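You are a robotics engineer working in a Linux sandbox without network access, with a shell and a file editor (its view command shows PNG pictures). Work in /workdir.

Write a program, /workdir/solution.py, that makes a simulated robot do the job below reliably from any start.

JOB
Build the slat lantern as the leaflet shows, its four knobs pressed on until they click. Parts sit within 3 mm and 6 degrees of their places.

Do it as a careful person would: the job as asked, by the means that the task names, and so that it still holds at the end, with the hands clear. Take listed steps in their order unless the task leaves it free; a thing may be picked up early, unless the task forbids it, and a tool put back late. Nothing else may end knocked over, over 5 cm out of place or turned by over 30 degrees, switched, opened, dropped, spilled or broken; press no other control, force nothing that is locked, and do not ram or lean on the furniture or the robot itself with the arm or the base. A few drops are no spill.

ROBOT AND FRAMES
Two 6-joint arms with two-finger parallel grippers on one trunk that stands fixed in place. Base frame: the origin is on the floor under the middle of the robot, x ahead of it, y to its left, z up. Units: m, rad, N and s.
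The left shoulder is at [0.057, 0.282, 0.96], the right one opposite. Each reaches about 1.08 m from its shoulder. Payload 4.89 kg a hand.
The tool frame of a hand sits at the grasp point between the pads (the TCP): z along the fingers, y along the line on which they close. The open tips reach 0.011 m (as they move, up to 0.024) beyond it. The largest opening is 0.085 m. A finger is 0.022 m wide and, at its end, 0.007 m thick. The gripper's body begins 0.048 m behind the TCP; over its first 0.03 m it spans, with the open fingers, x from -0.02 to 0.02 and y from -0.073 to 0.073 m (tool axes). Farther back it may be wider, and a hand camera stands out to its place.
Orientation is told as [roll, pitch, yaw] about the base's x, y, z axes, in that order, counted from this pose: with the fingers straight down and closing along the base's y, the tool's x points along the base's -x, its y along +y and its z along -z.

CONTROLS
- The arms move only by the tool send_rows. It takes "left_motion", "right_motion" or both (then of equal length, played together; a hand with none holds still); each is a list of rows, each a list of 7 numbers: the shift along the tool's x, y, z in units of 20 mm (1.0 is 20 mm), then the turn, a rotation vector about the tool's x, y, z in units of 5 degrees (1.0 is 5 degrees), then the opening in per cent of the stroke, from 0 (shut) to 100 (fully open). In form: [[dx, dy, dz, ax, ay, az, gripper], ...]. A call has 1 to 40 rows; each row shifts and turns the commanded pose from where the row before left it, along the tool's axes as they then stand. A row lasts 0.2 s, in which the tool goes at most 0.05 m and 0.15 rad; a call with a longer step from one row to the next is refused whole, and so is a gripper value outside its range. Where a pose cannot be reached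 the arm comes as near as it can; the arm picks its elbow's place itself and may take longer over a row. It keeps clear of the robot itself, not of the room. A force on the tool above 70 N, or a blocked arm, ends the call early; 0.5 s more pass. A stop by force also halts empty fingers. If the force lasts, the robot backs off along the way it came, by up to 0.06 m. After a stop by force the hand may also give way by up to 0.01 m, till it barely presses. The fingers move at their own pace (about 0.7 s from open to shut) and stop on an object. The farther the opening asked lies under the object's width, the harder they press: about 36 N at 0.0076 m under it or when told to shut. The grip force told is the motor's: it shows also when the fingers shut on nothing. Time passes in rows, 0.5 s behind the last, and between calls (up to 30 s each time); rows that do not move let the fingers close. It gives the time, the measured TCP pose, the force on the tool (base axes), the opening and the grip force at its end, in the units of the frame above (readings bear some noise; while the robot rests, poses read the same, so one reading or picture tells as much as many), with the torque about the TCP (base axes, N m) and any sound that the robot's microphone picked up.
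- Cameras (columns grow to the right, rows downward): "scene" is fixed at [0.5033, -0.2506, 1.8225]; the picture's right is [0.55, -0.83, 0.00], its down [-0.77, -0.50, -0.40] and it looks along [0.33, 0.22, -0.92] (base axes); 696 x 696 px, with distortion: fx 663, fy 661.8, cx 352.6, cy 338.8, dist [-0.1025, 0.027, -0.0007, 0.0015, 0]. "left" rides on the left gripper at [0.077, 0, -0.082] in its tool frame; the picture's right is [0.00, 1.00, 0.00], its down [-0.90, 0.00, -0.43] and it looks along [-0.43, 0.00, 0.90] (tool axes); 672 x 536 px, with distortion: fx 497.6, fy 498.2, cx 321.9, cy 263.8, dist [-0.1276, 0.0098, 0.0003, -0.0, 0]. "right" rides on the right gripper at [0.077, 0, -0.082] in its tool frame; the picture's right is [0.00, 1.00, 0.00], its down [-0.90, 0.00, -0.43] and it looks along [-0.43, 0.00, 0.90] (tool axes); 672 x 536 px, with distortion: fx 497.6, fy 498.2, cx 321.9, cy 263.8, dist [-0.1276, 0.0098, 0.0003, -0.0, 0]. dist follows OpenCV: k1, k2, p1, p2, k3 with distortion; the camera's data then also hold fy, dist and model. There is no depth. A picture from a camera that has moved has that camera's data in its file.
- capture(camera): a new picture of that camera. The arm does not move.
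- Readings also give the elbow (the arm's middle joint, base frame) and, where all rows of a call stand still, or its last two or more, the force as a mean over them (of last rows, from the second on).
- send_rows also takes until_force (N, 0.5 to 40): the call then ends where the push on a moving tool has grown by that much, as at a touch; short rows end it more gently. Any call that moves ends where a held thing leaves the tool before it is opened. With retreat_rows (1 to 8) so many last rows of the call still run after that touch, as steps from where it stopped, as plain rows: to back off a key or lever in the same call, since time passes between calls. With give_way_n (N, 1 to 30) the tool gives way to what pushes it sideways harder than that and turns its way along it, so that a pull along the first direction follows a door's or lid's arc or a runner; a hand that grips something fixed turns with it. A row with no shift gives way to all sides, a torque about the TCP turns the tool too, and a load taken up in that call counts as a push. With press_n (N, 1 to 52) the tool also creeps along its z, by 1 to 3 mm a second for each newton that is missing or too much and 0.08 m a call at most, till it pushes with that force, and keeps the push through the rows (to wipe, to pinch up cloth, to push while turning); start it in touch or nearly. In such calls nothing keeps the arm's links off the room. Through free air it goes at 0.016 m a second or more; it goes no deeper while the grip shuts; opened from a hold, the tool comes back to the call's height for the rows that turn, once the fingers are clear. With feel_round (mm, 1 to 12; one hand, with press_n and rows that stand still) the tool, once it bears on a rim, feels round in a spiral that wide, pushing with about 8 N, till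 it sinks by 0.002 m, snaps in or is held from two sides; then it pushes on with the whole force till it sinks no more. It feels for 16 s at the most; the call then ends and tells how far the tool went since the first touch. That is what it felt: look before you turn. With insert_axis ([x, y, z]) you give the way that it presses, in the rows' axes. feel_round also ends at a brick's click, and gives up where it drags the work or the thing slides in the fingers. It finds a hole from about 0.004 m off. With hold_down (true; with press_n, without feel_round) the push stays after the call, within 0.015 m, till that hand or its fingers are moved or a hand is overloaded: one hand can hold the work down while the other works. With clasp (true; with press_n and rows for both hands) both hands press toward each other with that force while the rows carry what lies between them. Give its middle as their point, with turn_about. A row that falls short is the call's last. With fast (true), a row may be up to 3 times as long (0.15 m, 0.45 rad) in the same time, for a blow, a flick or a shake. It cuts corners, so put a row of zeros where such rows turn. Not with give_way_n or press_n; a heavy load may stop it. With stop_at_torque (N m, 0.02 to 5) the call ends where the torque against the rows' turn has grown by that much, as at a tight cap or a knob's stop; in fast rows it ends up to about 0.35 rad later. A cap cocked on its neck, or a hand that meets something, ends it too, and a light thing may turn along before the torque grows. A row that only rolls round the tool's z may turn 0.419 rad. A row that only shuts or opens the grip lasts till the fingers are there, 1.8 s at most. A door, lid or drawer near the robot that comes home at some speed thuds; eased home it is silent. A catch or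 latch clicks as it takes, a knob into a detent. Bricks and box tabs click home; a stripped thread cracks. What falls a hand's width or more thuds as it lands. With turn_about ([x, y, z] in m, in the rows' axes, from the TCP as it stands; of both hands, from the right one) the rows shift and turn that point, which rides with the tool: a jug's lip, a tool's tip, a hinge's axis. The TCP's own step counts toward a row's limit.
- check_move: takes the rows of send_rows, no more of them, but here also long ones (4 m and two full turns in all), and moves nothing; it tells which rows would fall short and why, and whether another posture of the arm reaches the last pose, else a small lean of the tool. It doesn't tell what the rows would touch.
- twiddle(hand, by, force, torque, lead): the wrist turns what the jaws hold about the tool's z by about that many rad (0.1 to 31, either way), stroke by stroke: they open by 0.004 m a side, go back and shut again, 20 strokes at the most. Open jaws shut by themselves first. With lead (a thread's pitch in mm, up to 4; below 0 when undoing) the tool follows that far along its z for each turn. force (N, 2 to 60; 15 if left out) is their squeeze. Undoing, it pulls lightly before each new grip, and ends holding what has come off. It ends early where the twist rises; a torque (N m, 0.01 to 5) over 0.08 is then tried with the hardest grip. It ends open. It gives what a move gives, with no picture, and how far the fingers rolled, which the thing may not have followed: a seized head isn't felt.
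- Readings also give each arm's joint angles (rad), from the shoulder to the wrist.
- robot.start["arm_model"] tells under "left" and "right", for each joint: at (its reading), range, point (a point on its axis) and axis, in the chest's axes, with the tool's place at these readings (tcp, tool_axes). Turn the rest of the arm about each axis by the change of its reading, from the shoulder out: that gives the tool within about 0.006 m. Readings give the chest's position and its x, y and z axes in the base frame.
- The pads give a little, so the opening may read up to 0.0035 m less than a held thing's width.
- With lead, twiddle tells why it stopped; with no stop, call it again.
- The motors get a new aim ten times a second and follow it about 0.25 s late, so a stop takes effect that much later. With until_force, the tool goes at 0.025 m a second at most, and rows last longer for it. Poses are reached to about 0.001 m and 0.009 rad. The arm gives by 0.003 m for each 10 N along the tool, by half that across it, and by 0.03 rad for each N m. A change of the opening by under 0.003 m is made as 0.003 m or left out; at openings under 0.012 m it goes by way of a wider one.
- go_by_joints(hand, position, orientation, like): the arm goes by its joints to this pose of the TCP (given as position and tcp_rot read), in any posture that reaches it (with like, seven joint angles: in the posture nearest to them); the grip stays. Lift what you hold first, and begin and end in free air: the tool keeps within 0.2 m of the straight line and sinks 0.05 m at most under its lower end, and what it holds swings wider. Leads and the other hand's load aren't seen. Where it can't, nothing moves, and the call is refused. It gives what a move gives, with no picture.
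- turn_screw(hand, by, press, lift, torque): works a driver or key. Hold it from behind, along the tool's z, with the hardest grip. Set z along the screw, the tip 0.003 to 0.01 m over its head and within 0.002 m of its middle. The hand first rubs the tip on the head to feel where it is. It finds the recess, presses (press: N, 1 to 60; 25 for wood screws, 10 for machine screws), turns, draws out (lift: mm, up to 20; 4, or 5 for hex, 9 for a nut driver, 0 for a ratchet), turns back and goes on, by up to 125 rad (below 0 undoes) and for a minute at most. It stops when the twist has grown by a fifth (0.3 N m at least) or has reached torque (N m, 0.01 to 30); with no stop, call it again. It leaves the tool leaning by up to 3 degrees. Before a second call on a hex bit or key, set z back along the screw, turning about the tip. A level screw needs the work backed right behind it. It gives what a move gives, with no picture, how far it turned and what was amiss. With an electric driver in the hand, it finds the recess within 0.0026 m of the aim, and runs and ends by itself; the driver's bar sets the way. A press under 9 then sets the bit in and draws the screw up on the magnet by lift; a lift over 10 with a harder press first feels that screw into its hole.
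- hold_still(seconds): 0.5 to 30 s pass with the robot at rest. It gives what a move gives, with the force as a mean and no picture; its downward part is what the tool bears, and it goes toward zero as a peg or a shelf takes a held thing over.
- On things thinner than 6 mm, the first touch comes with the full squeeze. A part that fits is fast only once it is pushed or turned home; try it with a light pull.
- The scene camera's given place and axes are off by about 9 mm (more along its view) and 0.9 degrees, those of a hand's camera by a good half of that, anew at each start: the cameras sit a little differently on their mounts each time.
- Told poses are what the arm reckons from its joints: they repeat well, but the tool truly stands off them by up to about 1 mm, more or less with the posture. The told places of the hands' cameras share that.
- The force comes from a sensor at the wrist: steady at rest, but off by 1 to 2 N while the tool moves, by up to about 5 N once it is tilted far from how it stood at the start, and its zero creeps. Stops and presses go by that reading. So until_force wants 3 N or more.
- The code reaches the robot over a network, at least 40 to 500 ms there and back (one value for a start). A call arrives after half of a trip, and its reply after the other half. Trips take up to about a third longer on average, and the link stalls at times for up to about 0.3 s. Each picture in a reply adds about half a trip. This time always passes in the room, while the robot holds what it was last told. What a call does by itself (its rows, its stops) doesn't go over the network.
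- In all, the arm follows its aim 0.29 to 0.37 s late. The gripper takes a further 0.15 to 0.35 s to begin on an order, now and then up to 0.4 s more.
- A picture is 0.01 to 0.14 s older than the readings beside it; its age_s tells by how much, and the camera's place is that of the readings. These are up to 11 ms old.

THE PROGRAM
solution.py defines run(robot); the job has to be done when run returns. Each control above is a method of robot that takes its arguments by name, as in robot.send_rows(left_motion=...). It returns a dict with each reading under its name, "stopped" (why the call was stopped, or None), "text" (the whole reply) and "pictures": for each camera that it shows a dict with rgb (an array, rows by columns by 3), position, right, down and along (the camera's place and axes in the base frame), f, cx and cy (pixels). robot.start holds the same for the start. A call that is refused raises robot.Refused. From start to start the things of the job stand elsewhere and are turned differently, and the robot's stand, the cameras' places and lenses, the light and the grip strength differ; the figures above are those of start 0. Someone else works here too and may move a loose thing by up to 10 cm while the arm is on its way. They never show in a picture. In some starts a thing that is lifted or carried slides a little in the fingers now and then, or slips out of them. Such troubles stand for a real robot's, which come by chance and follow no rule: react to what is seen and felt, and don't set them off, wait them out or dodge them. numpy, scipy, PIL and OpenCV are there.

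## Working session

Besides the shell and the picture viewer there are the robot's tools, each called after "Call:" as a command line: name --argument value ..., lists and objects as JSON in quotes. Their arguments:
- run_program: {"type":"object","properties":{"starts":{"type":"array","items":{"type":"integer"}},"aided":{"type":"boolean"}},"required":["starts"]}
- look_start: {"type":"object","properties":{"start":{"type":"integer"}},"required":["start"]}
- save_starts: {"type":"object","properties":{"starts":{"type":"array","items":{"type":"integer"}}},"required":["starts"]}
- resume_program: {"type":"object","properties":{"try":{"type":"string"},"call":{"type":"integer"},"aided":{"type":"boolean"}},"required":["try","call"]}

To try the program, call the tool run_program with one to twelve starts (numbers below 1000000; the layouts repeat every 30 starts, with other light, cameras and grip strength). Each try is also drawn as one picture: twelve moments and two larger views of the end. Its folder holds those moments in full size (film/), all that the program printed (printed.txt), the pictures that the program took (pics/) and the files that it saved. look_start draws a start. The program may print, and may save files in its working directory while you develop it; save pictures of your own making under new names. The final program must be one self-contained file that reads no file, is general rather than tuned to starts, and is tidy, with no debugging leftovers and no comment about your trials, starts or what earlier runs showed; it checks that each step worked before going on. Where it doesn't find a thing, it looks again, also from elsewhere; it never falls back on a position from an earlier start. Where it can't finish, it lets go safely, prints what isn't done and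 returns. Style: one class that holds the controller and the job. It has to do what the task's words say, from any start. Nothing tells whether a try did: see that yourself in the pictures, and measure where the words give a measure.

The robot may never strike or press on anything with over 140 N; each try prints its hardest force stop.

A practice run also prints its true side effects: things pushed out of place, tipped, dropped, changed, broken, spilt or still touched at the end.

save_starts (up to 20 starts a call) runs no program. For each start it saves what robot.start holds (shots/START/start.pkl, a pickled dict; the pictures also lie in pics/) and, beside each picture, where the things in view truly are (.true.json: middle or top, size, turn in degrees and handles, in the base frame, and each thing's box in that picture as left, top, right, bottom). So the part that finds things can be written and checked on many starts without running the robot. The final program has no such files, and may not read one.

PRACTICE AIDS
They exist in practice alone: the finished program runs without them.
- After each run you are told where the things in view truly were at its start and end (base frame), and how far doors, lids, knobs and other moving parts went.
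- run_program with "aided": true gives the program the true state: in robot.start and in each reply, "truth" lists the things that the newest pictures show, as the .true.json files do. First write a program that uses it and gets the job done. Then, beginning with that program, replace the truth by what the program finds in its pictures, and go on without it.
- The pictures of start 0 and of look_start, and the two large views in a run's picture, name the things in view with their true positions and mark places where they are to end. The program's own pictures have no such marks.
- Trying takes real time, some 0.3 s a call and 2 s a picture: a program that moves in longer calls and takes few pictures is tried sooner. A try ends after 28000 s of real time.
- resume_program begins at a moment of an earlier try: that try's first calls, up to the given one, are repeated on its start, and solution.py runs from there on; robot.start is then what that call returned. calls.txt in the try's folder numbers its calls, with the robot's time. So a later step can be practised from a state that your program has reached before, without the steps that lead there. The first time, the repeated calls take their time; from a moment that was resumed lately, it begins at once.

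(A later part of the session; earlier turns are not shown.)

Call:
run_program --starts '[72,73,75,76,77,79,81,82,83,84,85,86]'

```text
start 72: the program ran to its end; ended at 1253 s after 658 calls; force stops 0; side effects: none; picture: runs/018_start72/film.png
truly, at the start (base frame, m): lantern base middle [0.743, -0.063, 0.754], turned 85.0 degrees; candle dish middle [0.922, -0.149, 0.75], turned 122.0 degrees; pillar candle middle [0.735, -0.568, 0.775], turned -63.0 degrees; corner post middle [0.858, -0.309, 0.83], turned -110.0 degrees; corner post middle [0.741, -0.267, 0.83], turned -20.0 degrees; door post middle [0.916, -0.331, 0.83], turned -110.0 degrees; door post middle [0.799, -0.288, 0.83], turned 70.0 degrees; red slat middle [0.782, 0.128, 0.765], turned -93.0 degrees; red slat middle [0.658, 0.134, 0.765], turned -93.0 degrees; red slat middle [0.875, 0.123, 0.765], turned -93.0 degrees; yellow slat middle [0.72, 0.131, 0.765], turned -93.0 degrees; yellow slat middle [0.906, 0.122, 0.765], turned -93.0 degrees; yellow slat middle [0.813, 0.126, 0.765], turned -93.0 degrees; teal slat middle [0.689, 0.132, 0.765], turned -93.0 degrees; teal slat middle [0.844, 0.125, 0.765], turned -93.0 degrees; teal slat middle [0.751, 0.129, 0.765], turned -93.0 degrees
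truly, at the end (base frame, m): lantern base middle [0.712, -0.042, 0.754], turned 85.0 degrees; candle dish middle [0.712, -0.042, 0.773], turned 132.0 degrees; pillar candle middle [0.712, -0.042, 0.803], turned -8.0 degrees; corner post middle [0.772, 0.009, 0.832], turned 176.0 degrees; corner post middle [0.763, -0.101, 0.832], turned 85.0 degrees; door post middle [0.662, 0.017, 0.832], turned -5.0 degrees; door post middle [0.653, -0.092, 0.832], turned -4.0 degrees; red slat middle [0.767, -0.047, 0.787], turned -95.0 degrees; red slat middle [0.707, -0.096, 0.787], turned -5.0 degrees; red slat middle [0.717, 0.013, 0.787], turned -4.0 degrees; yellow slat middle [0.708, -0.096, 0.826], turned 175.0 degrees; yellow slat middle [0.717, 0.013, 0.826], turned -4.0 degrees; yellow slat middle [0.767, -0.046, 0.826], turned -95.0 degrees; teal slat middle [0.708, -0.097, 0.865], turned -5.0 degrees; teal slat middle [0.767, -0.046, 0.865], turned -95.0 degrees; lantern top middle [0.712, -0.042, 0.917], turned -95.0 degrees
t1253 The lantern is built.
end t1253 calls 658 pics 156 cpu 67

start 73: the program ran to its end; ended at 1122 s after 665 calls; force stops 0; side effects: none; picture: runs/018_start73/film.png
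truly, at the start (base frame, m): lantern base middle [0.809, -0.13, 0.754], turned -85.0 degrees; candle dish middle [0.86, -0.369, 0.75], turned 68.0 degrees; pillar candle middle [0.914, -0.457, 0.775], turned 134.0 degrees; corner post middle [0.851, -0.27, 0.83], turned -84.0 degrees; corner post middle [0.728, -0.283, 0.83], turned 6.0 degrees; door post middle [0.913, -0.264, 0.83], turned -84.0 degrees; door post middle [0.79, -0.276, 0.83], turned 96.0 degrees; red slat middle [0.797, 0.033, 0.765], turned -94.0 degrees; red slat middle [0.674, 0.041, 0.765], turned -94.0 degrees; red slat middle [0.89, 0.027, 0.765], turned -94.0 degrees; yellow slat middle [0.735, 0.037, 0.765], turned -94.0 degrees; yellow slat middle [0.921, 0.025, 0.765], turned -94.0 degrees; yellow slat middle [0.828, 0.031, 0.765], turned -94.0 degrees; teal slat middle [0.705, 0.039, 0.765], turned -94.0 degrees; teal slat middle [0.859, 0.029, 0.765], turned -94.0 degrees; teal slat middle [0.766, 0.035, 0.765], turned -94.0 degrees
truly, at the end (base frame, m): lantern base middle [0.7, -0.122, 0.754], turned -85.0 degrees; candle dish middle [0.699, -0.123, 0.773], turned 88.0 degrees; pillar candle middle [0.699, -0.123, 0.803], turned 168.0 degrees; corner post middle [0.75, -0.063, 0.832], turned -175.0 degrees; corner post middle [0.759, -0.172, 0.832], turned 94.0 degrees; door post middle [0.64, -0.073, 0.832], turned 4.0 degrees; door post middle [0.65, -0.182, 0.832], turned 5.0 degrees; red slat middle [0.754, -0.118, 0.787], turned -85.0 degrees; red slat middle [0.704, -0.177, 0.787], turned 5.0 degrees; red slat middle [0.695, -0.067, 0.787], turned 5.0 degrees; yellow slat middle [0.704, -0.177, 0.826], turned -175.0 degrees; yellow slat middle [0.695, -0.068, 0.826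], turned 5.0 degrees; yellow slat middle [0.754, -0.117, 0.826], turned -85.0 degrees; teal slat middle [0.704, -0.177, 0.865], turned 5.0 degrees; teal slat middle [0.695, -0.068, 0.865], turned 5.0 degrees; teal slat middle [0.754, -0.118, 0.865], turned -85.0 degrees
t1122 The lantern is built.
end t1122 calls 665 pics 163 cpu 63

start 75: the program ran to its end; ended at 1251 s after 637 calls; force stops 0; side effects: none; picture: runs/018_start75/film.png
truly, at the start (base frame, m): lantern base middle [0.778, -0.146, 0.754], turned 22.0 degrees; candle dish middle [0.908, -0.452, 0.75], turned 116.0 degrees; pillar candle middle [0.805, -0.55, 0.775], turned -113.0 degrees; corner post middle [0.929, -0.307, 0.83], turned -77.0 degrees; corner post middle [0.808, -0.334, 0.83], turned 13.0 degrees; door post middle [0.989, -0.294, 0.83], turned -77.0 degrees; door post middle [0.868, -0.32, 0.83], turned 103.0 degrees; red slat middle [0.793, 0.074, 0.765], turned -89.0 degrees; red slat middle [0.669, 0.072, 0.765], turned -89.0 degrees; red slat middle [0.886, 0.076, 0.765], turned -89.0 degrees; yellow slat middle [0.731, 0.073, 0.765], turned -89.0 degrees; yellow slat middle [0.917, 0.077, 0.765], turned -89.0 degrees; yellow slat middle [0.824, 0.075, 0.765], turned -89.0 degrees; teal slat middle [0.7, 0.073, 0.765], turned -89.0 degrees; teal slat middle [0.855, 0.076, 0.765], turned -89.0 degrees; teal slat middle [0.762, 0.074, 0.765], turned -89.0 degrees
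truly, at the end (base frame, m): lantern base middle [0.718, -0.098, 0.754], turned 22.0 degrees; candle dish middle [0.718, -0.098, 0.773], turned 154.0 degrees; pillar candle middle [0.717, -0.098, 0.803], turned -76.0 degrees; corner post middle [0.747, -0.025, 0.832], turned -158.0 degrees; corner post middle [0.79, -0.128, 0.832], turned 113.0 degrees; door post middle [0.646, -0.068, 0.832], turned 23.0 degrees; door post middle [0.688, -0.169, 0.832], turned 22.0 degrees; red slat middle [0.769, -0.077, 0.787], turned 112.0 degrees; red slat middle [0.739, -0.149, 0.787], turned -158.0 degrees; red slat middle [0.696, -0.046, 0.787], turned 23.0 degrees; yellow slat middle [0.739, -0.148, 0.826], turned 22.0 degrees; yellow slat middle [0.696, -0.047, 0.826], turned 23.0 degrees; yellow slat middle [0.768, -0.077, 0.826], turned -67.0 degrees; teal slat middle [0.739, -0.149, 0.865], turned 22.0 degrees; teal slat middle [0.696, -0.047, 0.865], turned 23.0 degrees; teal slat middle [0.768, -0.077, 0.865], turned -68.0 degrees
t1251 The lantern is built.
end t1251 calls 637 pics 154 cpu 60

start 76: the program ran to its end; ended at 1161 s after 675 calls; force stops 0; side effects: none; picture: runs/018_start76/film.png
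truly, at the start (base frame, m): lantern base middle [0.825, 0.076, 0.754], turned -79.0 degrees; candle dish middle [1.037, -0.205, 0.75], turned -104.0 degrees; pillar candle middle [0.726, -0.189, 0.775], turned -30.0 degrees; corner post middle [0.857, -0.114, 0.83], turned -91.0 degrees; corner post middle [0.733, -0.113, 0.83], turned -1.0 degrees; door post middle [0.919, -0.115, 0.83], turned -91.0 degrees; door post middle [0.795, -0.114, 0.83], turned 89.0 degrees; red slat middle [0.821, 0.273, 0.765], turned -79.0 degrees; red slat middle [0.699, 0.249, 0.765], turned -79.0 degrees; red slat middle [0.912, 0.29, 0.765], turned -79.0 degrees; yellow slat middle [0.76, 0.261, 0.765], turned -79.0 degrees; yellow slat middle [0.942, 0.296, 0.765], turned -79.0 degrees; yellow slat middle [0.851, 0.278, 0.765], turned -79.0 degrees; teal slat middle [0.729, 0.255, 0.765], turned -79.0 degrees; teal slat middle [0.882, 0.284, 0.765], turned -79.0 degrees; teal slat middle [0.79, 0.267, 0.765], turned -79.0 degrees
truly, at the end (base frame, m): lantern base middle [0.702, 0.032, 0.754], turned -84.0 degrees; candle dish middle [0.702, 0.032, 0.773], turned -98.0 degrees; pillar candle middle [0.701, 0.032, 0.803], turned -39.0 degrees; corner post middle [0.653, -0.028, 0.832], turned 5.0 degrees; corner post middle [0.763, -0.017, 0.832], turned 97.0 degrees; door post middle [0.751, 0.092, 0.832], turned -84.0 degrees; door post middle [0.642, 0.081, 0.832], turned -84.0 degrees; red slat middle [0.708, -0.023, 0.787], turned 6.0 degrees; red slat middle [0.648, 0.026, 0.787], turned -84.0 degrees; red slat middle [0.757, 0.037, 0.787], turned -84.0 degrees; yellow slat middle [0.756, 0.037, 0.826], turned -84.0 degrees; yellow slat middle [0.707, -0.023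, 0.826], turned 6.0 degrees; teal slat middle [0.757, 0.037, 0.865], turned -84.0 degrees; teal slat middle [0.708, -0.023, 0.865], turned 6.0 degrees; lantern top middle [0.703, 0.032, 0.917], turned 6.0 degrees; post knob middle [0.763, -0.017, 0.912], turned 93.0 degrees
t961 looking for the knob
t1161 The lantern is built.
end t1161 calls 675 pics 169 cpu 63

start 77: the program ran to its end; ended at 1084 s after 667 calls; force stops 0; side effects: none; picture: runs/018_start77/film.png
truly, at the start (base frame, m): lantern base middle [0.886, 0.027, 0.754], turned 92.0 degrees; candle dish middle [0.748, -0.008, 0.75], turned 135.0 degrees; pillar candle middle [0.851, -0.452, 0.775], turned 136.0 degrees; corner post middle [0.945, -0.2, 0.83], turned -102.0 degrees; corner post middle [0.824, -0.174, 0.83], turned -12.0 degrees; door post middle [1.005, -0.213, 0.83], turned -102.0 degrees; door post middle [0.884, -0.187, 0.83], turned 78.0 degrees; red slat middle [0.834, 0.2, 0.765], turned -92.0 degrees; red slat middle [0.71, 0.203, 0.765], turned -92.0 degrees; red slat middle [0.927, 0.197, 0.765], turned -92.0 degrees; yellow slat middle [0.772, 0.202, 0.765], turned -92.0 degrees; yellow slat middle [0.958, 0.197, 0.765], turned -92.0 degrees; yellow slat middle [0.865, 0.199, 0.765], turned -92.0 degrees; teal slat middle [0.741, 0.202, 0.765], turned -92.0 degrees; teal slat middle [0.896, 0.198, 0.765], turned -92.0 degrees; teal slat middle [0.803, 0.201, 0.765], turned -92.0 degrees
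truly, at the end (base frame, m): lantern base middle [0.746, -0.011, 0.754], turned 90.0 degrees; candle dish middle [0.745, -0.011, 0.773], turned 135.0 degrees; pillar candle middle [0.745, -0.011, 0.803], turned 167.0 degrees; corner post middle [0.691, -0.066, 0.832], turned 0.0 degrees; corner post middle [0.801, -0.065, 0.832], turned 90.0 degrees; door post middle [0.8, 0.045, 0.832], turned -89.0 degrees; red slat middle [0.746, -0.066, 0.787], turned 0.0 degrees; red slat middle [0.69, -0.011, 0.787], turned -89.0 degrees; red slat middle [0.8, -0.011, 0.787], turned -89.0 degrees; yellow slat middle [0.691, -0.011, 0.826], turned -89.0 degrees; yellow slat middle [0.801, -0.01, 0.826], turned -89.0 degrees; yellow slat middle [0.746, -0.065, 0.826], turned 1.0 degrees; teal slat middle [0.691, -0.012, 0.865], turned -89.0 degrees; teal slat middle [0.801, -0.01, 0.865], turned -89.0 degrees; teal slat middle [0.747, -0.065, 0.865], turned 0.0 degrees; lantern top middle [0.746, -0.01, 0.917], turned 0.0 degrees
t1084 The lantern is built.
end t1084 calls 667 pics 169 cpu 58

start 79: the program ran to its end; ended at 925 s after 531 calls; force stops 0; side effects: none; picture: runs/018_start79/film.png
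truly, at the start (base frame, m): lantern base middle [0.828, 0.036, 0.754], turned -73.0 degrees; candle dish middle [0.686, -0.316, 0.75], turned 164.0 degrees; pillar candle middle [0.867, -0.331, 0.775], turned 54.0 degrees; corner post middle [0.915, -0.143, 0.83], turned -94.0 degrees; corner post middle [0.791, -0.135, 0.83], turned -4.0 degrees; door post middle [0.976, -0.147, 0.83], turned -94.0 degrees; door post middle [0.853, -0.139, 0.83], turned 86.0 degrees; red slat middle [0.858, 0.213, 0.765], turned -89.0 degrees; red slat middle [0.734, 0.211, 0.765], turned -89.0 degrees; red slat middle [0.951, 0.215, 0.765], turned -89.0 degrees; yellow slat middle [0.796, 0.212, 0.765], turned -89.0 degrees; yellow slat middle [0.982, 0.215, 0.765], turned -89.0 degrees; yellow slat middle [0.889, 0.214, 0.765], turned -89.0 degrees; teal slat middle [0.765, 0.211, 0.765], turned -89.0 degrees; teal slat middle [0.92, 0.214, 0.765], turned -89.0 degrees; teal slat middle [0.827, 0.212, 0.765], turned -89.0 degrees
truly, at the end (base frame, m): lantern base middle [0.725, 0.002, 0.754], turned -76.0 degrees; candle dish middle [0.725, 0.002, 0.773], turned -167.0 degrees; pillar candle middle [0.724, 0.002, 0.803], turned 83.0 degrees; corner post middle [0.658, 0.042, 0.832], turned -76.0 degrees; corner post middle [0.685, -0.065, 0.832], turned 14.0 degrees; door post middle [0.792, -0.038, 0.832], turned -166.0 degrees; door post middle [0.765, 0.068, 0.832], turned -166.0 degrees; red slat middle [0.672, -0.011, 0.787], turned -76.0 degrees; red slat middle [0.711, 0.055, 0.787], turned 14.0 degrees; red slat middle [0.738, -0.052, 0.787], turned 14.0 degrees; yellow slat middle [0.735, 0.212, 0.765], turned -89.0 degrees; yellow slat middle [0.774, 0.324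, 0.751], turned -18.0 degrees; yellow slat middle [0.828, 0.214, 0.765], turned -89.0 degrees; teal slat middle [0.703, 0.212, 0.765], turned -89.0 degrees; teal slat middle [0.859, 0.214, 0.765], turned -89.0 degrees; teal slat middle [0.766, 0.213, 0.765], turned -89.0 degrees
t512 the yellow slat has slipped out of the fingers
t512 looking for the yellow slat
t551 looking for the yellow slat
t591 the yellow slat has slipped out of the fingers
t591 looking for the yellow slat
t631 looking for the yellow slat
t694 looking for the yellow slat
t722 looking for the yellow slat
t750 looking for the yellow slat
t780 looking for the yellow slat
t809 looking for the yellow slat
t839 looking for the yellow slat
t868 looking for the yellow slat
t902 the fingers missed the yellow slat
t905 looking for the yellow slat
t918 CRASH ['build', 'build', 'install', 'bring', 'persist']
t918 Stopped: the yellow slat could not be placed
t925 Not done: yellow slat, teal slat, yellow slat, teal slat, yellow slat, teal slat, frame, knob, knob's click, knob, knob's click, knob, knob's click, knob, knob's click
end t925 calls 531 pics 168 cpu 93

start 81: the program ran to its end; ended at 1030 s after 665 calls; force stops 0; side effects: none; picture: runs/018_start81/film.png
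truly, at the start (base frame, m): lantern base middle [0.819, -0.009, 0.754], turned -105.0 degrees; candle dish middle [0.668, -0.044, 0.75], turned -116.0 degrees; pillar candle middle [0.982, -0.247, 0.775], turned 40.0 degrees; corner post middle [0.788, -0.223, 0.83], turned -82.0 degrees; corner post middle [0.665, -0.24, 0.83], turned 8.0 degrees; door post middle [0.849, -0.215, 0.83], turned -82.0 degrees; door post middle [0.726, -0.231, 0.83], turned 98.0 degrees; red slat middle [0.825, 0.155, 0.765], turned -90.0 degrees; red slat middle [0.701, 0.155, 0.765], turned -90.0 degrees; red slat middle [0.918, 0.155, 0.765], turned -90.0 degrees; yellow slat middle [0.763, 0.155, 0.765], turned -90.0 degrees; yellow slat middle [0.949, 0.155, 0.765], turned -90.0 degrees; yellow slat middle [0.856, 0.155, 0.765], turned -90.0 degrees; teal slat middle [0.732, 0.155, 0.765], turned -90.0 degrees; teal slat middle [0.887, 0.155, 0.765], turned -90.0 degrees; teal slat middle [0.794, 0.155, 0.765], turned -90.0 degrees
truly, at the end (base frame, m): lantern base middle [0.719, -0.018, 0.754], turned -107.0 degrees; candle dish middle [0.718, -0.018, 0.773], turned -103.0 degrees; pillar candle middle [0.718, -0.018, 0.803], turned 54.0 degrees; corner post middle [0.755, -0.086, 0.832], turned 73.0 degrees; door post middle [0.682, 0.051, 0.832], turned -17.0 degrees; door post middle [0.65, -0.054, 0.832], turned -17.0 degrees; red slat middle [0.771, -0.034, 0.787], turned -107.0 degrees; red slat middle [0.702, -0.07, 0.787], turned -17.0 degrees; yellow slat middle [0.703, -0.07, 0.826], turned -17.0 degrees; yellow slat middle [0.771, -0.033, 0.826], turned -107.0 degrees; teal slat middle [0.703, -0.071, 0.865], turned -17.0 degrees; teal slat middle [0.771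, -0.033, 0.865], turned -107.0 degrees; lantern top middle [0.719, -0.017, 0.917], turned -107.0 degrees; post knob middle [0.682, 0.051, 0.912], turned 64.0 degrees; post knob middle [0.755, -0.086, 0.912], turned 51.0 degrees; post knob middle [0.65, -0.054, 0.912], turned -174.0 degrees
t793 looking for the knob
t1030 The lantern is built.
end t1030 calls 665 pics 174 cpu 60

start 82: the program ran to its end; ended at 1058 s after 676 calls; force stops 0; side effects: none; picture: runs/018_start82/film.png
truly, at the start (base frame, m): lantern base middle [0.794, 0.008, 0.754], turned -128.0 degrees; candle dish middle [0.69, -0.365, 0.75], turned 117.0 degrees; pillar candle middle [0.995, -0.146, 0.775], turned -25.0 degrees; corner post middle [0.829, -0.169, 0.83], turned -91.0 degrees; corner post middle [0.705, -0.167, 0.83], turned -1.0 degrees; door post middle [0.891, -0.169, 0.83], turned -91.0 degrees; door post middle [0.767, -0.168, 0.83], turned 89.0 degrees; red slat middle [0.871, 0.226, 0.765], turned -91.0 degrees; red slat middle [0.748, 0.228, 0.765], turned -91.0 degrees; red slat middle [0.964, 0.225, 0.765], turned -91.0 degrees; yellow slat middle [0.809, 0.227, 0.765], turned -91.0 degrees; yellow slat middle [0.995, 0.224, 0.765], turned -91.0 degrees; yellow slat middle [0.902, 0.225, 0.765], turned -91.0 degrees; teal slat middle [0.779, 0.227, 0.765], turned -91.0 degrees; teal slat middle [0.933, 0.225, 0.765], turned -91.0 degrees; teal slat middle [0.84, 0.226, 0.765], turned -91.0 degrees
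truly, at the end (base frame, m): lantern base middle [0.723, -0.001, 0.754], turned -126.0 degrees; candle dish middle [0.722, -0.001, 0.773], turned 141.0 degrees; pillar candle middle [0.722, -0.001, 0.803], turned -46.0 degrees; corner post middle [0.646, -0.012, 0.832], turned -37.0 degrees; corner post middle [0.735, -0.078, 0.832], turned 54.0 degrees; door post middle [0.8, 0.011, 0.832], turned -126.0 degrees; door post middle [0.712, 0.076, 0.832], turned -127.0 degrees; red slat middle [0.691, -0.045, 0.787], turned -37.0 degrees; red slat middle [0.679, 0.032, 0.787], turned 54.0 degrees; red slat middle [0.768, -0.033, 0.787], turned 53.0 degrees; yellow slat middle [0.679, 0.032, 0.826], turned 54.0 degrees; yellow slat middle [0.768, -0.033, 0.826], turned 54.0 degrees; yellow slat middle [0.69, -0.045, 0.826], turned -37.0 degrees; teal slat middle [0.767, -0.034, 0.865], turned 53.0 degrees; teal slat middle [0.691, -0.045, 0.865], turned -37.0 degrees; lantern top middle [0.723, -0.001, 0.917], turned -36.0 degrees
t1058 The lantern is built.
end t1058 calls 676 pics 169 cpu 62

start 83: the program ran to its end; ended at 1113 s after 640 calls; force stops 0; side effects: none; picture: runs/018_start83/film.png
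truly, at the start (base frame, m): lantern base middle [0.771, -0.093, 0.754], turned -87.0 degrees; candle dish middle [0.665, -0.521, 0.75], turned -50.0 degrees; pillar candle middle [0.908, -0.571, 0.775], turned -67.0 degrees; corner post middle [0.884, -0.252, 0.83], turned -84.0 degrees; corner post middle [0.761, -0.264, 0.83], turned 6.0 degrees; door post middle [0.946, -0.246, 0.83], turned -84.0 degrees; door post middle [0.823, -0.258, 0.83], turned 96.0 degrees; red slat middle [0.812, 0.116, 0.765], turned -78.0 degrees; red slat middle [0.69, 0.091, 0.765], turned -78.0 degrees; red slat middle [0.903, 0.135, 0.765], turned -78.0 degrees; yellow slat middle [0.751, 0.103, 0.765], turned -78.0 degrees; yellow slat middle [0.933, 0.142, 0.765], turned -78.0 degrees; yellow slat middle [0.842, 0.122, 0.765], turned -78.0 degrees; teal slat middle [0.721, 0.097, 0.765], turned -78.0 degrees; teal slat middle [0.872, 0.129, 0.765], turned -78.0 degrees; teal slat middle [0.781, 0.11, 0.765], turned -78.0 degrees
truly, at the end (base frame, m): lantern base middle [0.701, -0.063, 0.754], turned -86.0 degrees; candle dish middle [0.7, -0.063, 0.773], turned -17.0 degrees; pillar candle middle [0.7, -0.062, 0.803], turned -33.0 degrees; corner post middle [0.752, -0.004, 0.832], turned -176.0 degrees; corner post middle [0.76, -0.114, 0.832], turned 95.0 degrees; door post middle [0.642, -0.012, 0.832], turned 4.0 degrees; door post middle [0.65, -0.121, 0.832], turned 4.0 degrees; red slat middle [0.756, -0.06, 0.787], turned -86.0 degrees; red slat middle [0.704, -0.118, 0.787], turned -176.0 degrees; red slat middle [0.698, -0.008, 0.787], turned 4.0 degrees; yellow slat middle [0.705, -0.118, 0.826], turned 4.0 degrees; yellow slat middle [0.697, -0.009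, 0.826], turned 4.0 degrees; yellow slat middle [0.756, -0.059, 0.826], turned -87.0 degrees; teal slat middle [0.704, -0.118, 0.865], turned 4.0 degrees; teal slat middle [0.755, -0.059, 0.865], turned -86.0 degrees; lantern top middle [0.701, -0.063, 0.917], turned -86.0 degrees
t1113 The lantern is built.
end t1113 calls 640 pics 154 cpu 56

start 84: the program ran to its end; ended at 1085 s after 678 calls; force stops 0; side effects: none; picture: runs/018_start84/film.png
truly, at the start (base frame, m): lantern base middle [0.768, -0.028, 0.754], turned 5.0 degrees; candle dish middle [0.967, -0.263, 0.75], turned 70.0 degrees; pillar candle middle [0.811, -0.369, 0.775], turned 79.0 degrees; corner post middle [0.898, -0.182, 0.83], turned -91.0 degrees; corner post middle [0.774, -0.179, 0.83], turned -1.0 degrees; door post middle [0.96, -0.183, 0.83], turned -91.0 degrees; door post middle [0.836, -0.18, 0.83], turned 89.0 degrees; red slat middle [0.875, 0.148, 0.765], turned -94.0 degrees; red slat middle [0.752, 0.156, 0.765], turned -94.0 degrees; red slat middle [0.968, 0.142, 0.765], turned -94.0 degrees; yellow slat middle [0.814, 0.152, 0.765], turned -94.0 degrees; yellow slat middle [0.999, 0.14, 0.765], turned -94.0 degrees; yellow slat middle [0.906, 0.146, 0.765], turned -94.0 degrees; teal slat middle [0.783, 0.154, 0.765], turned -94.0 degrees; teal slat middle [0.937, 0.144, 0.765], turned -94.0 degrees; teal slat middle [0.844, 0.15, 0.765], turned -94.0 degrees
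truly, at the end (base frame, m): lantern base middle [0.728, -0.02, 0.754], turned 7.0 degrees; candle dish middle [0.728, -0.021, 0.773], turned 46.0 degrees; pillar candle middle [0.727, -0.021, 0.803], turned 101.0 degrees; corner post middle [0.667, 0.028, 0.832], turned -83.0 degrees; corner post middle [0.681, -0.082, 0.832], turned 7.0 degrees; door post middle [0.79, -0.068, 0.832], turned -173.0 degrees; door post middle [0.776, 0.041, 0.832], turned -173.0 degrees; red slat middle [0.674, -0.028, 0.787], turned -83.0 degrees; red slat middle [0.721, 0.034, 0.787], turned -173.0 degrees; red slat middle [0.735, -0.075, 0.787], turned 7.0 degrees; yellow slat middle [0.722, 0.034, 0.826], turned 7.0 degrees; yellow slat middle [0.735, -0.075, 0.826], turned 7.0 degrees; yellow slat middle [0.674, -0.027, 0.826], turned -83.0 degrees; teal slat middle [0.722, 0.034, 0.865], turned 7.0 degrees; teal slat middle [0.735, -0.075, 0.865], turned 7.0 degrees; teal slat middle [0.674, -0.027, 0.865], turned -83.0 degrees
t989 the knob has slipped out of the fingers
t989 looking for the knob
t998 the right arm stopped in row 15 (right hand): the arm was blocked (forearm on something outside); the commanded pose is now the measured one
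t1004 looking for the knob
t1014 the right arm stopped in row 15 (right hand): the arm was blocked (forearm on something outside); the commanded pose is now the measured one
t1033 looking for the knob
t1045 the right arm stopped in row 15 (right hand): the arm was blocked (forearm on something outside); the commanded pose is now the measured one
t1064 looking for the knob
t1079 CRASH ['seek', 'locate', 'glances', 'peer', 'travel', 'send']
t1079 Stopped: the right arm stopped in row 15 (right hand): the arm was blocked (forearm on something outside); the commanded pose is now the measured one
t1085 Not done: knob, knob's click
end t1085 calls 678 pics 177 cpu 69

start 85: the program ran to its end; ended at 1130 s after 705 calls; force stops 0; side effects: none; picture: runs/018_start85/film.png
truly, at the start (base frame, m): lantern base middle [0.91, -0.125, 0.754], turned -103.0 degrees; candle dish middle [0.686, -0.177, 0.75], turned 45.0 degrees; pillar candle middle [0.987, -0.445, 0.775], turned 116.0 degrees; corner post middle [0.856, -0.305, 0.83], turned -90.0 degrees; corner post middle [0.732, -0.305, 0.83], turned 0.0 degrees; door post middle [0.918, -0.305, 0.83], turned -90.0 degrees; door post middle [0.794, -0.305, 0.83], turned 90.0 degrees; red slat middle [0.825, 0.055, 0.765], turned -90.0 degrees; red slat middle [0.701, 0.055, 0.765], turned -90.0 degrees; red slat middle [0.918, 0.055, 0.765], turned -90.0 degrees; yellow slat middle [0.763, 0.055, 0.765], turned -90.0 degrees; yellow slat middle [0.949, 0.055, 0.765], turned -90.0 degrees; yellow slat middle [0.856, 0.055, 0.765], turned -90.0 degrees; teal slat middle [0.732, 0.055, 0.765], turned -90.0 degrees; teal slat middle [0.887, 0.055, 0.765], turned -90.0 degrees; teal slat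 middle [0.794, 0.055, 0.765], turned -90.0 degrees
truly, at the end (base frame, m): lantern base middle [0.694, -0.073, 0.754], turned -93.0 degrees; candle dish middle [0.694, -0.072, 0.773], turned 73.0 degrees; pillar candle middle [0.694, -0.072, 0.803], turned 173.0 degrees; corner post middle [0.752, -0.02, 0.832], turned 177.0 degrees; corner post middle [0.747, -0.13, 0.832], turned 87.0 degrees; door post middle [0.643, -0.015, 0.832], turned -3.0 degrees; door post middle [0.637, -0.124, 0.832], turned -3.0 degrees; red slat middle [0.749, -0.075, 0.787], turned -93.0 degrees; red slat middle [0.692, -0.127, 0.787], turned -3.0 degrees; red slat middle [0.698, -0.017, 0.787], turned -3.0 degrees; yellow slat middle [0.692, -0.127, 0.826], turned 177.0 degrees; yellow slat middle [0.698, -0.018, 0.826], turned -3.0 degrees; yellow slat middle [0.75, -0.075, 0.826], turned -93.0 degrees; teal slat middle [0.692, -0.127, 0.865], turned -3.0 degrees; teal slat middle [0.698, -0.018, 0.865], turned -3.0 degrees; teal slat middle [0.749, -0.075, 0.865], turned 87.0 degrees
t103 looking for the base
t421 looking for the base
t1130 The lantern is built.
end t1130 calls 705 pics 178 cpu 70

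start 86: the program ran to its end; ended at 836 s after 550 calls; force stops 0; side effects: none; picture: runs/018_start86/film.png
truly, at the start (base frame, m): lantern base middle [0.842, 0.1, 0.754], turned 178.0 degrees; candle dish middle [0.694, 0.137, 0.75], turned 66.0 degrees; pillar candle middle [0.78, -0.036, 0.775], turned 13.0 degrees; corner post middle [0.834, -0.122, 0.83], turned -79.0 degrees; corner post middle [0.712, -0.147, 0.83], turned 11.0 degrees; door post middle [0.895, -0.11, 0.83], turned -79.0 degrees; door post middle [0.773, -0.135, 0.83], turned 101.0 degrees; red slat middle [0.825, 0.255, 0.765], turned -90.0 degrees; red slat middle [0.701, 0.255, 0.765], turned -90.0 degrees; red slat middle [0.918, 0.255, 0.765], turned -90.0 degrees; yellow slat middle [0.763, 0.255, 0.765], turned -90.0 degrees; yellow slat middle [0.949, 0.255, 0.765], turned -90.0 degrees; yellow slat middle [0.856, 0.255, 0.765], turned -90.0 degrees; teal slat middle [0.732, 0.255, 0.765], turned -90.0 degrees; teal slat middle [0.887, 0.255, 0.765], turned -90.0 degrees; teal slat middle [0.794, 0.255, 0.765], turned -90.0 degrees
truly, at the end (base frame, m): lantern base middle [0.715, 0.009, 0.754], turned 180.0 degrees; candle dish middle [0.714, 0.009, 0.773], turned 64.0 degrees; pillar candle middle [0.713, 0.009, 0.803], turned 20.0 degrees; corner post middle [0.659, -0.046, 0.832], turned 0.0 degrees; corner post middle [0.771, -0.047, 0.832], turned 90.0 degrees; door post middle [0.77, 0.064, 0.832], turned -91.0 degrees; door post middle [0.66, 0.065, 0.832], turned -91.0 degrees; red slat middle [0.714, -0.046, 0.787], turned -1.0 degrees; red slat middle [0.66, 0.009, 0.787], turned -90.0 degrees; red slat middle [0.77, 0.008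, 0.787], turned -90.0 degrees; yellow slat middle [0.659, 0.009, 0.826], turned -91.0 degrees; yellow slat middle [0.77, 0.008, 0.826], turned -89.0 degrees; yellow slat middle [0.716, -0.046, 0.826], turned -1.0 degrees; teal slat middle [0.659, 0.009, 0.865], turned -90.0 degrees; teal slat middle [0.771, 0.009, 0.865], turned -89.0 degrees; teal slat middle [0.715, -0.046, 0.865], turned 0.0 degrees
t818 CRASH ['bring', 'persist', '<lambda>', 'carry', 'put', 'check_load']
t818 Stopped: the frame can't be made out in the fingers
t836 Not done: frame, knob, knob's click, knob, knob's click, knob, knob's click, knob, knob's click
end t836 calls 550 pics 143 cpu 61
```

```bash
cd /workdir; ls; ls dev; wc -l dev/p*.py; ls runs | tail -20
```

```text
__pycache__
dev
pics
runs
shots
solution.py
start0
tmp
dv.py
e1.py
e2.py
e3.py
e4.py
e5.py
e6.py
e7.py
ed.py
ex4.py
ex_lib.py
hook.py
layouts.pkl
mk.sh
mock.py
mock2.py
mock3.py
near.py
old
ortho.py
p1_geometry.py
p2_parts.py
p3_vision.py
p4_search.py
p5.v5.bak
p5_arm.py
p6_job.py
p6_job.v4.bak
p6_job.v5.bak
scen.py
sup.py
sv.py
t10.py
t11.py
t12.py
t13.out
t13.py
t14.py
t15.py
t20.py
t21.py
t22.py
t23.py
t24.py
t25.py
t26.py
t27.py
t28.py
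t30.py
t31.py
t32.py
t33.py
t8.py
t9.py
tr.sh
util.py
   244 dev/p1_geometry.py
   184 dev/p2_parts.py
   199 dev/p3_vision.py
   317 dev/p4_search.py
   230 dev/p5_arm.py
   827 dev/p6_job.py
  2001 total
016_start12
016_start15
016_start23
016_start29
017_start0
017_start12
017_start15
017_start23
018_start72
018_start73
018_start75
018_start76
018_start77
018_start79
018_start81
018_start82
018_start83
018_start84
018_start85
018_start86
```

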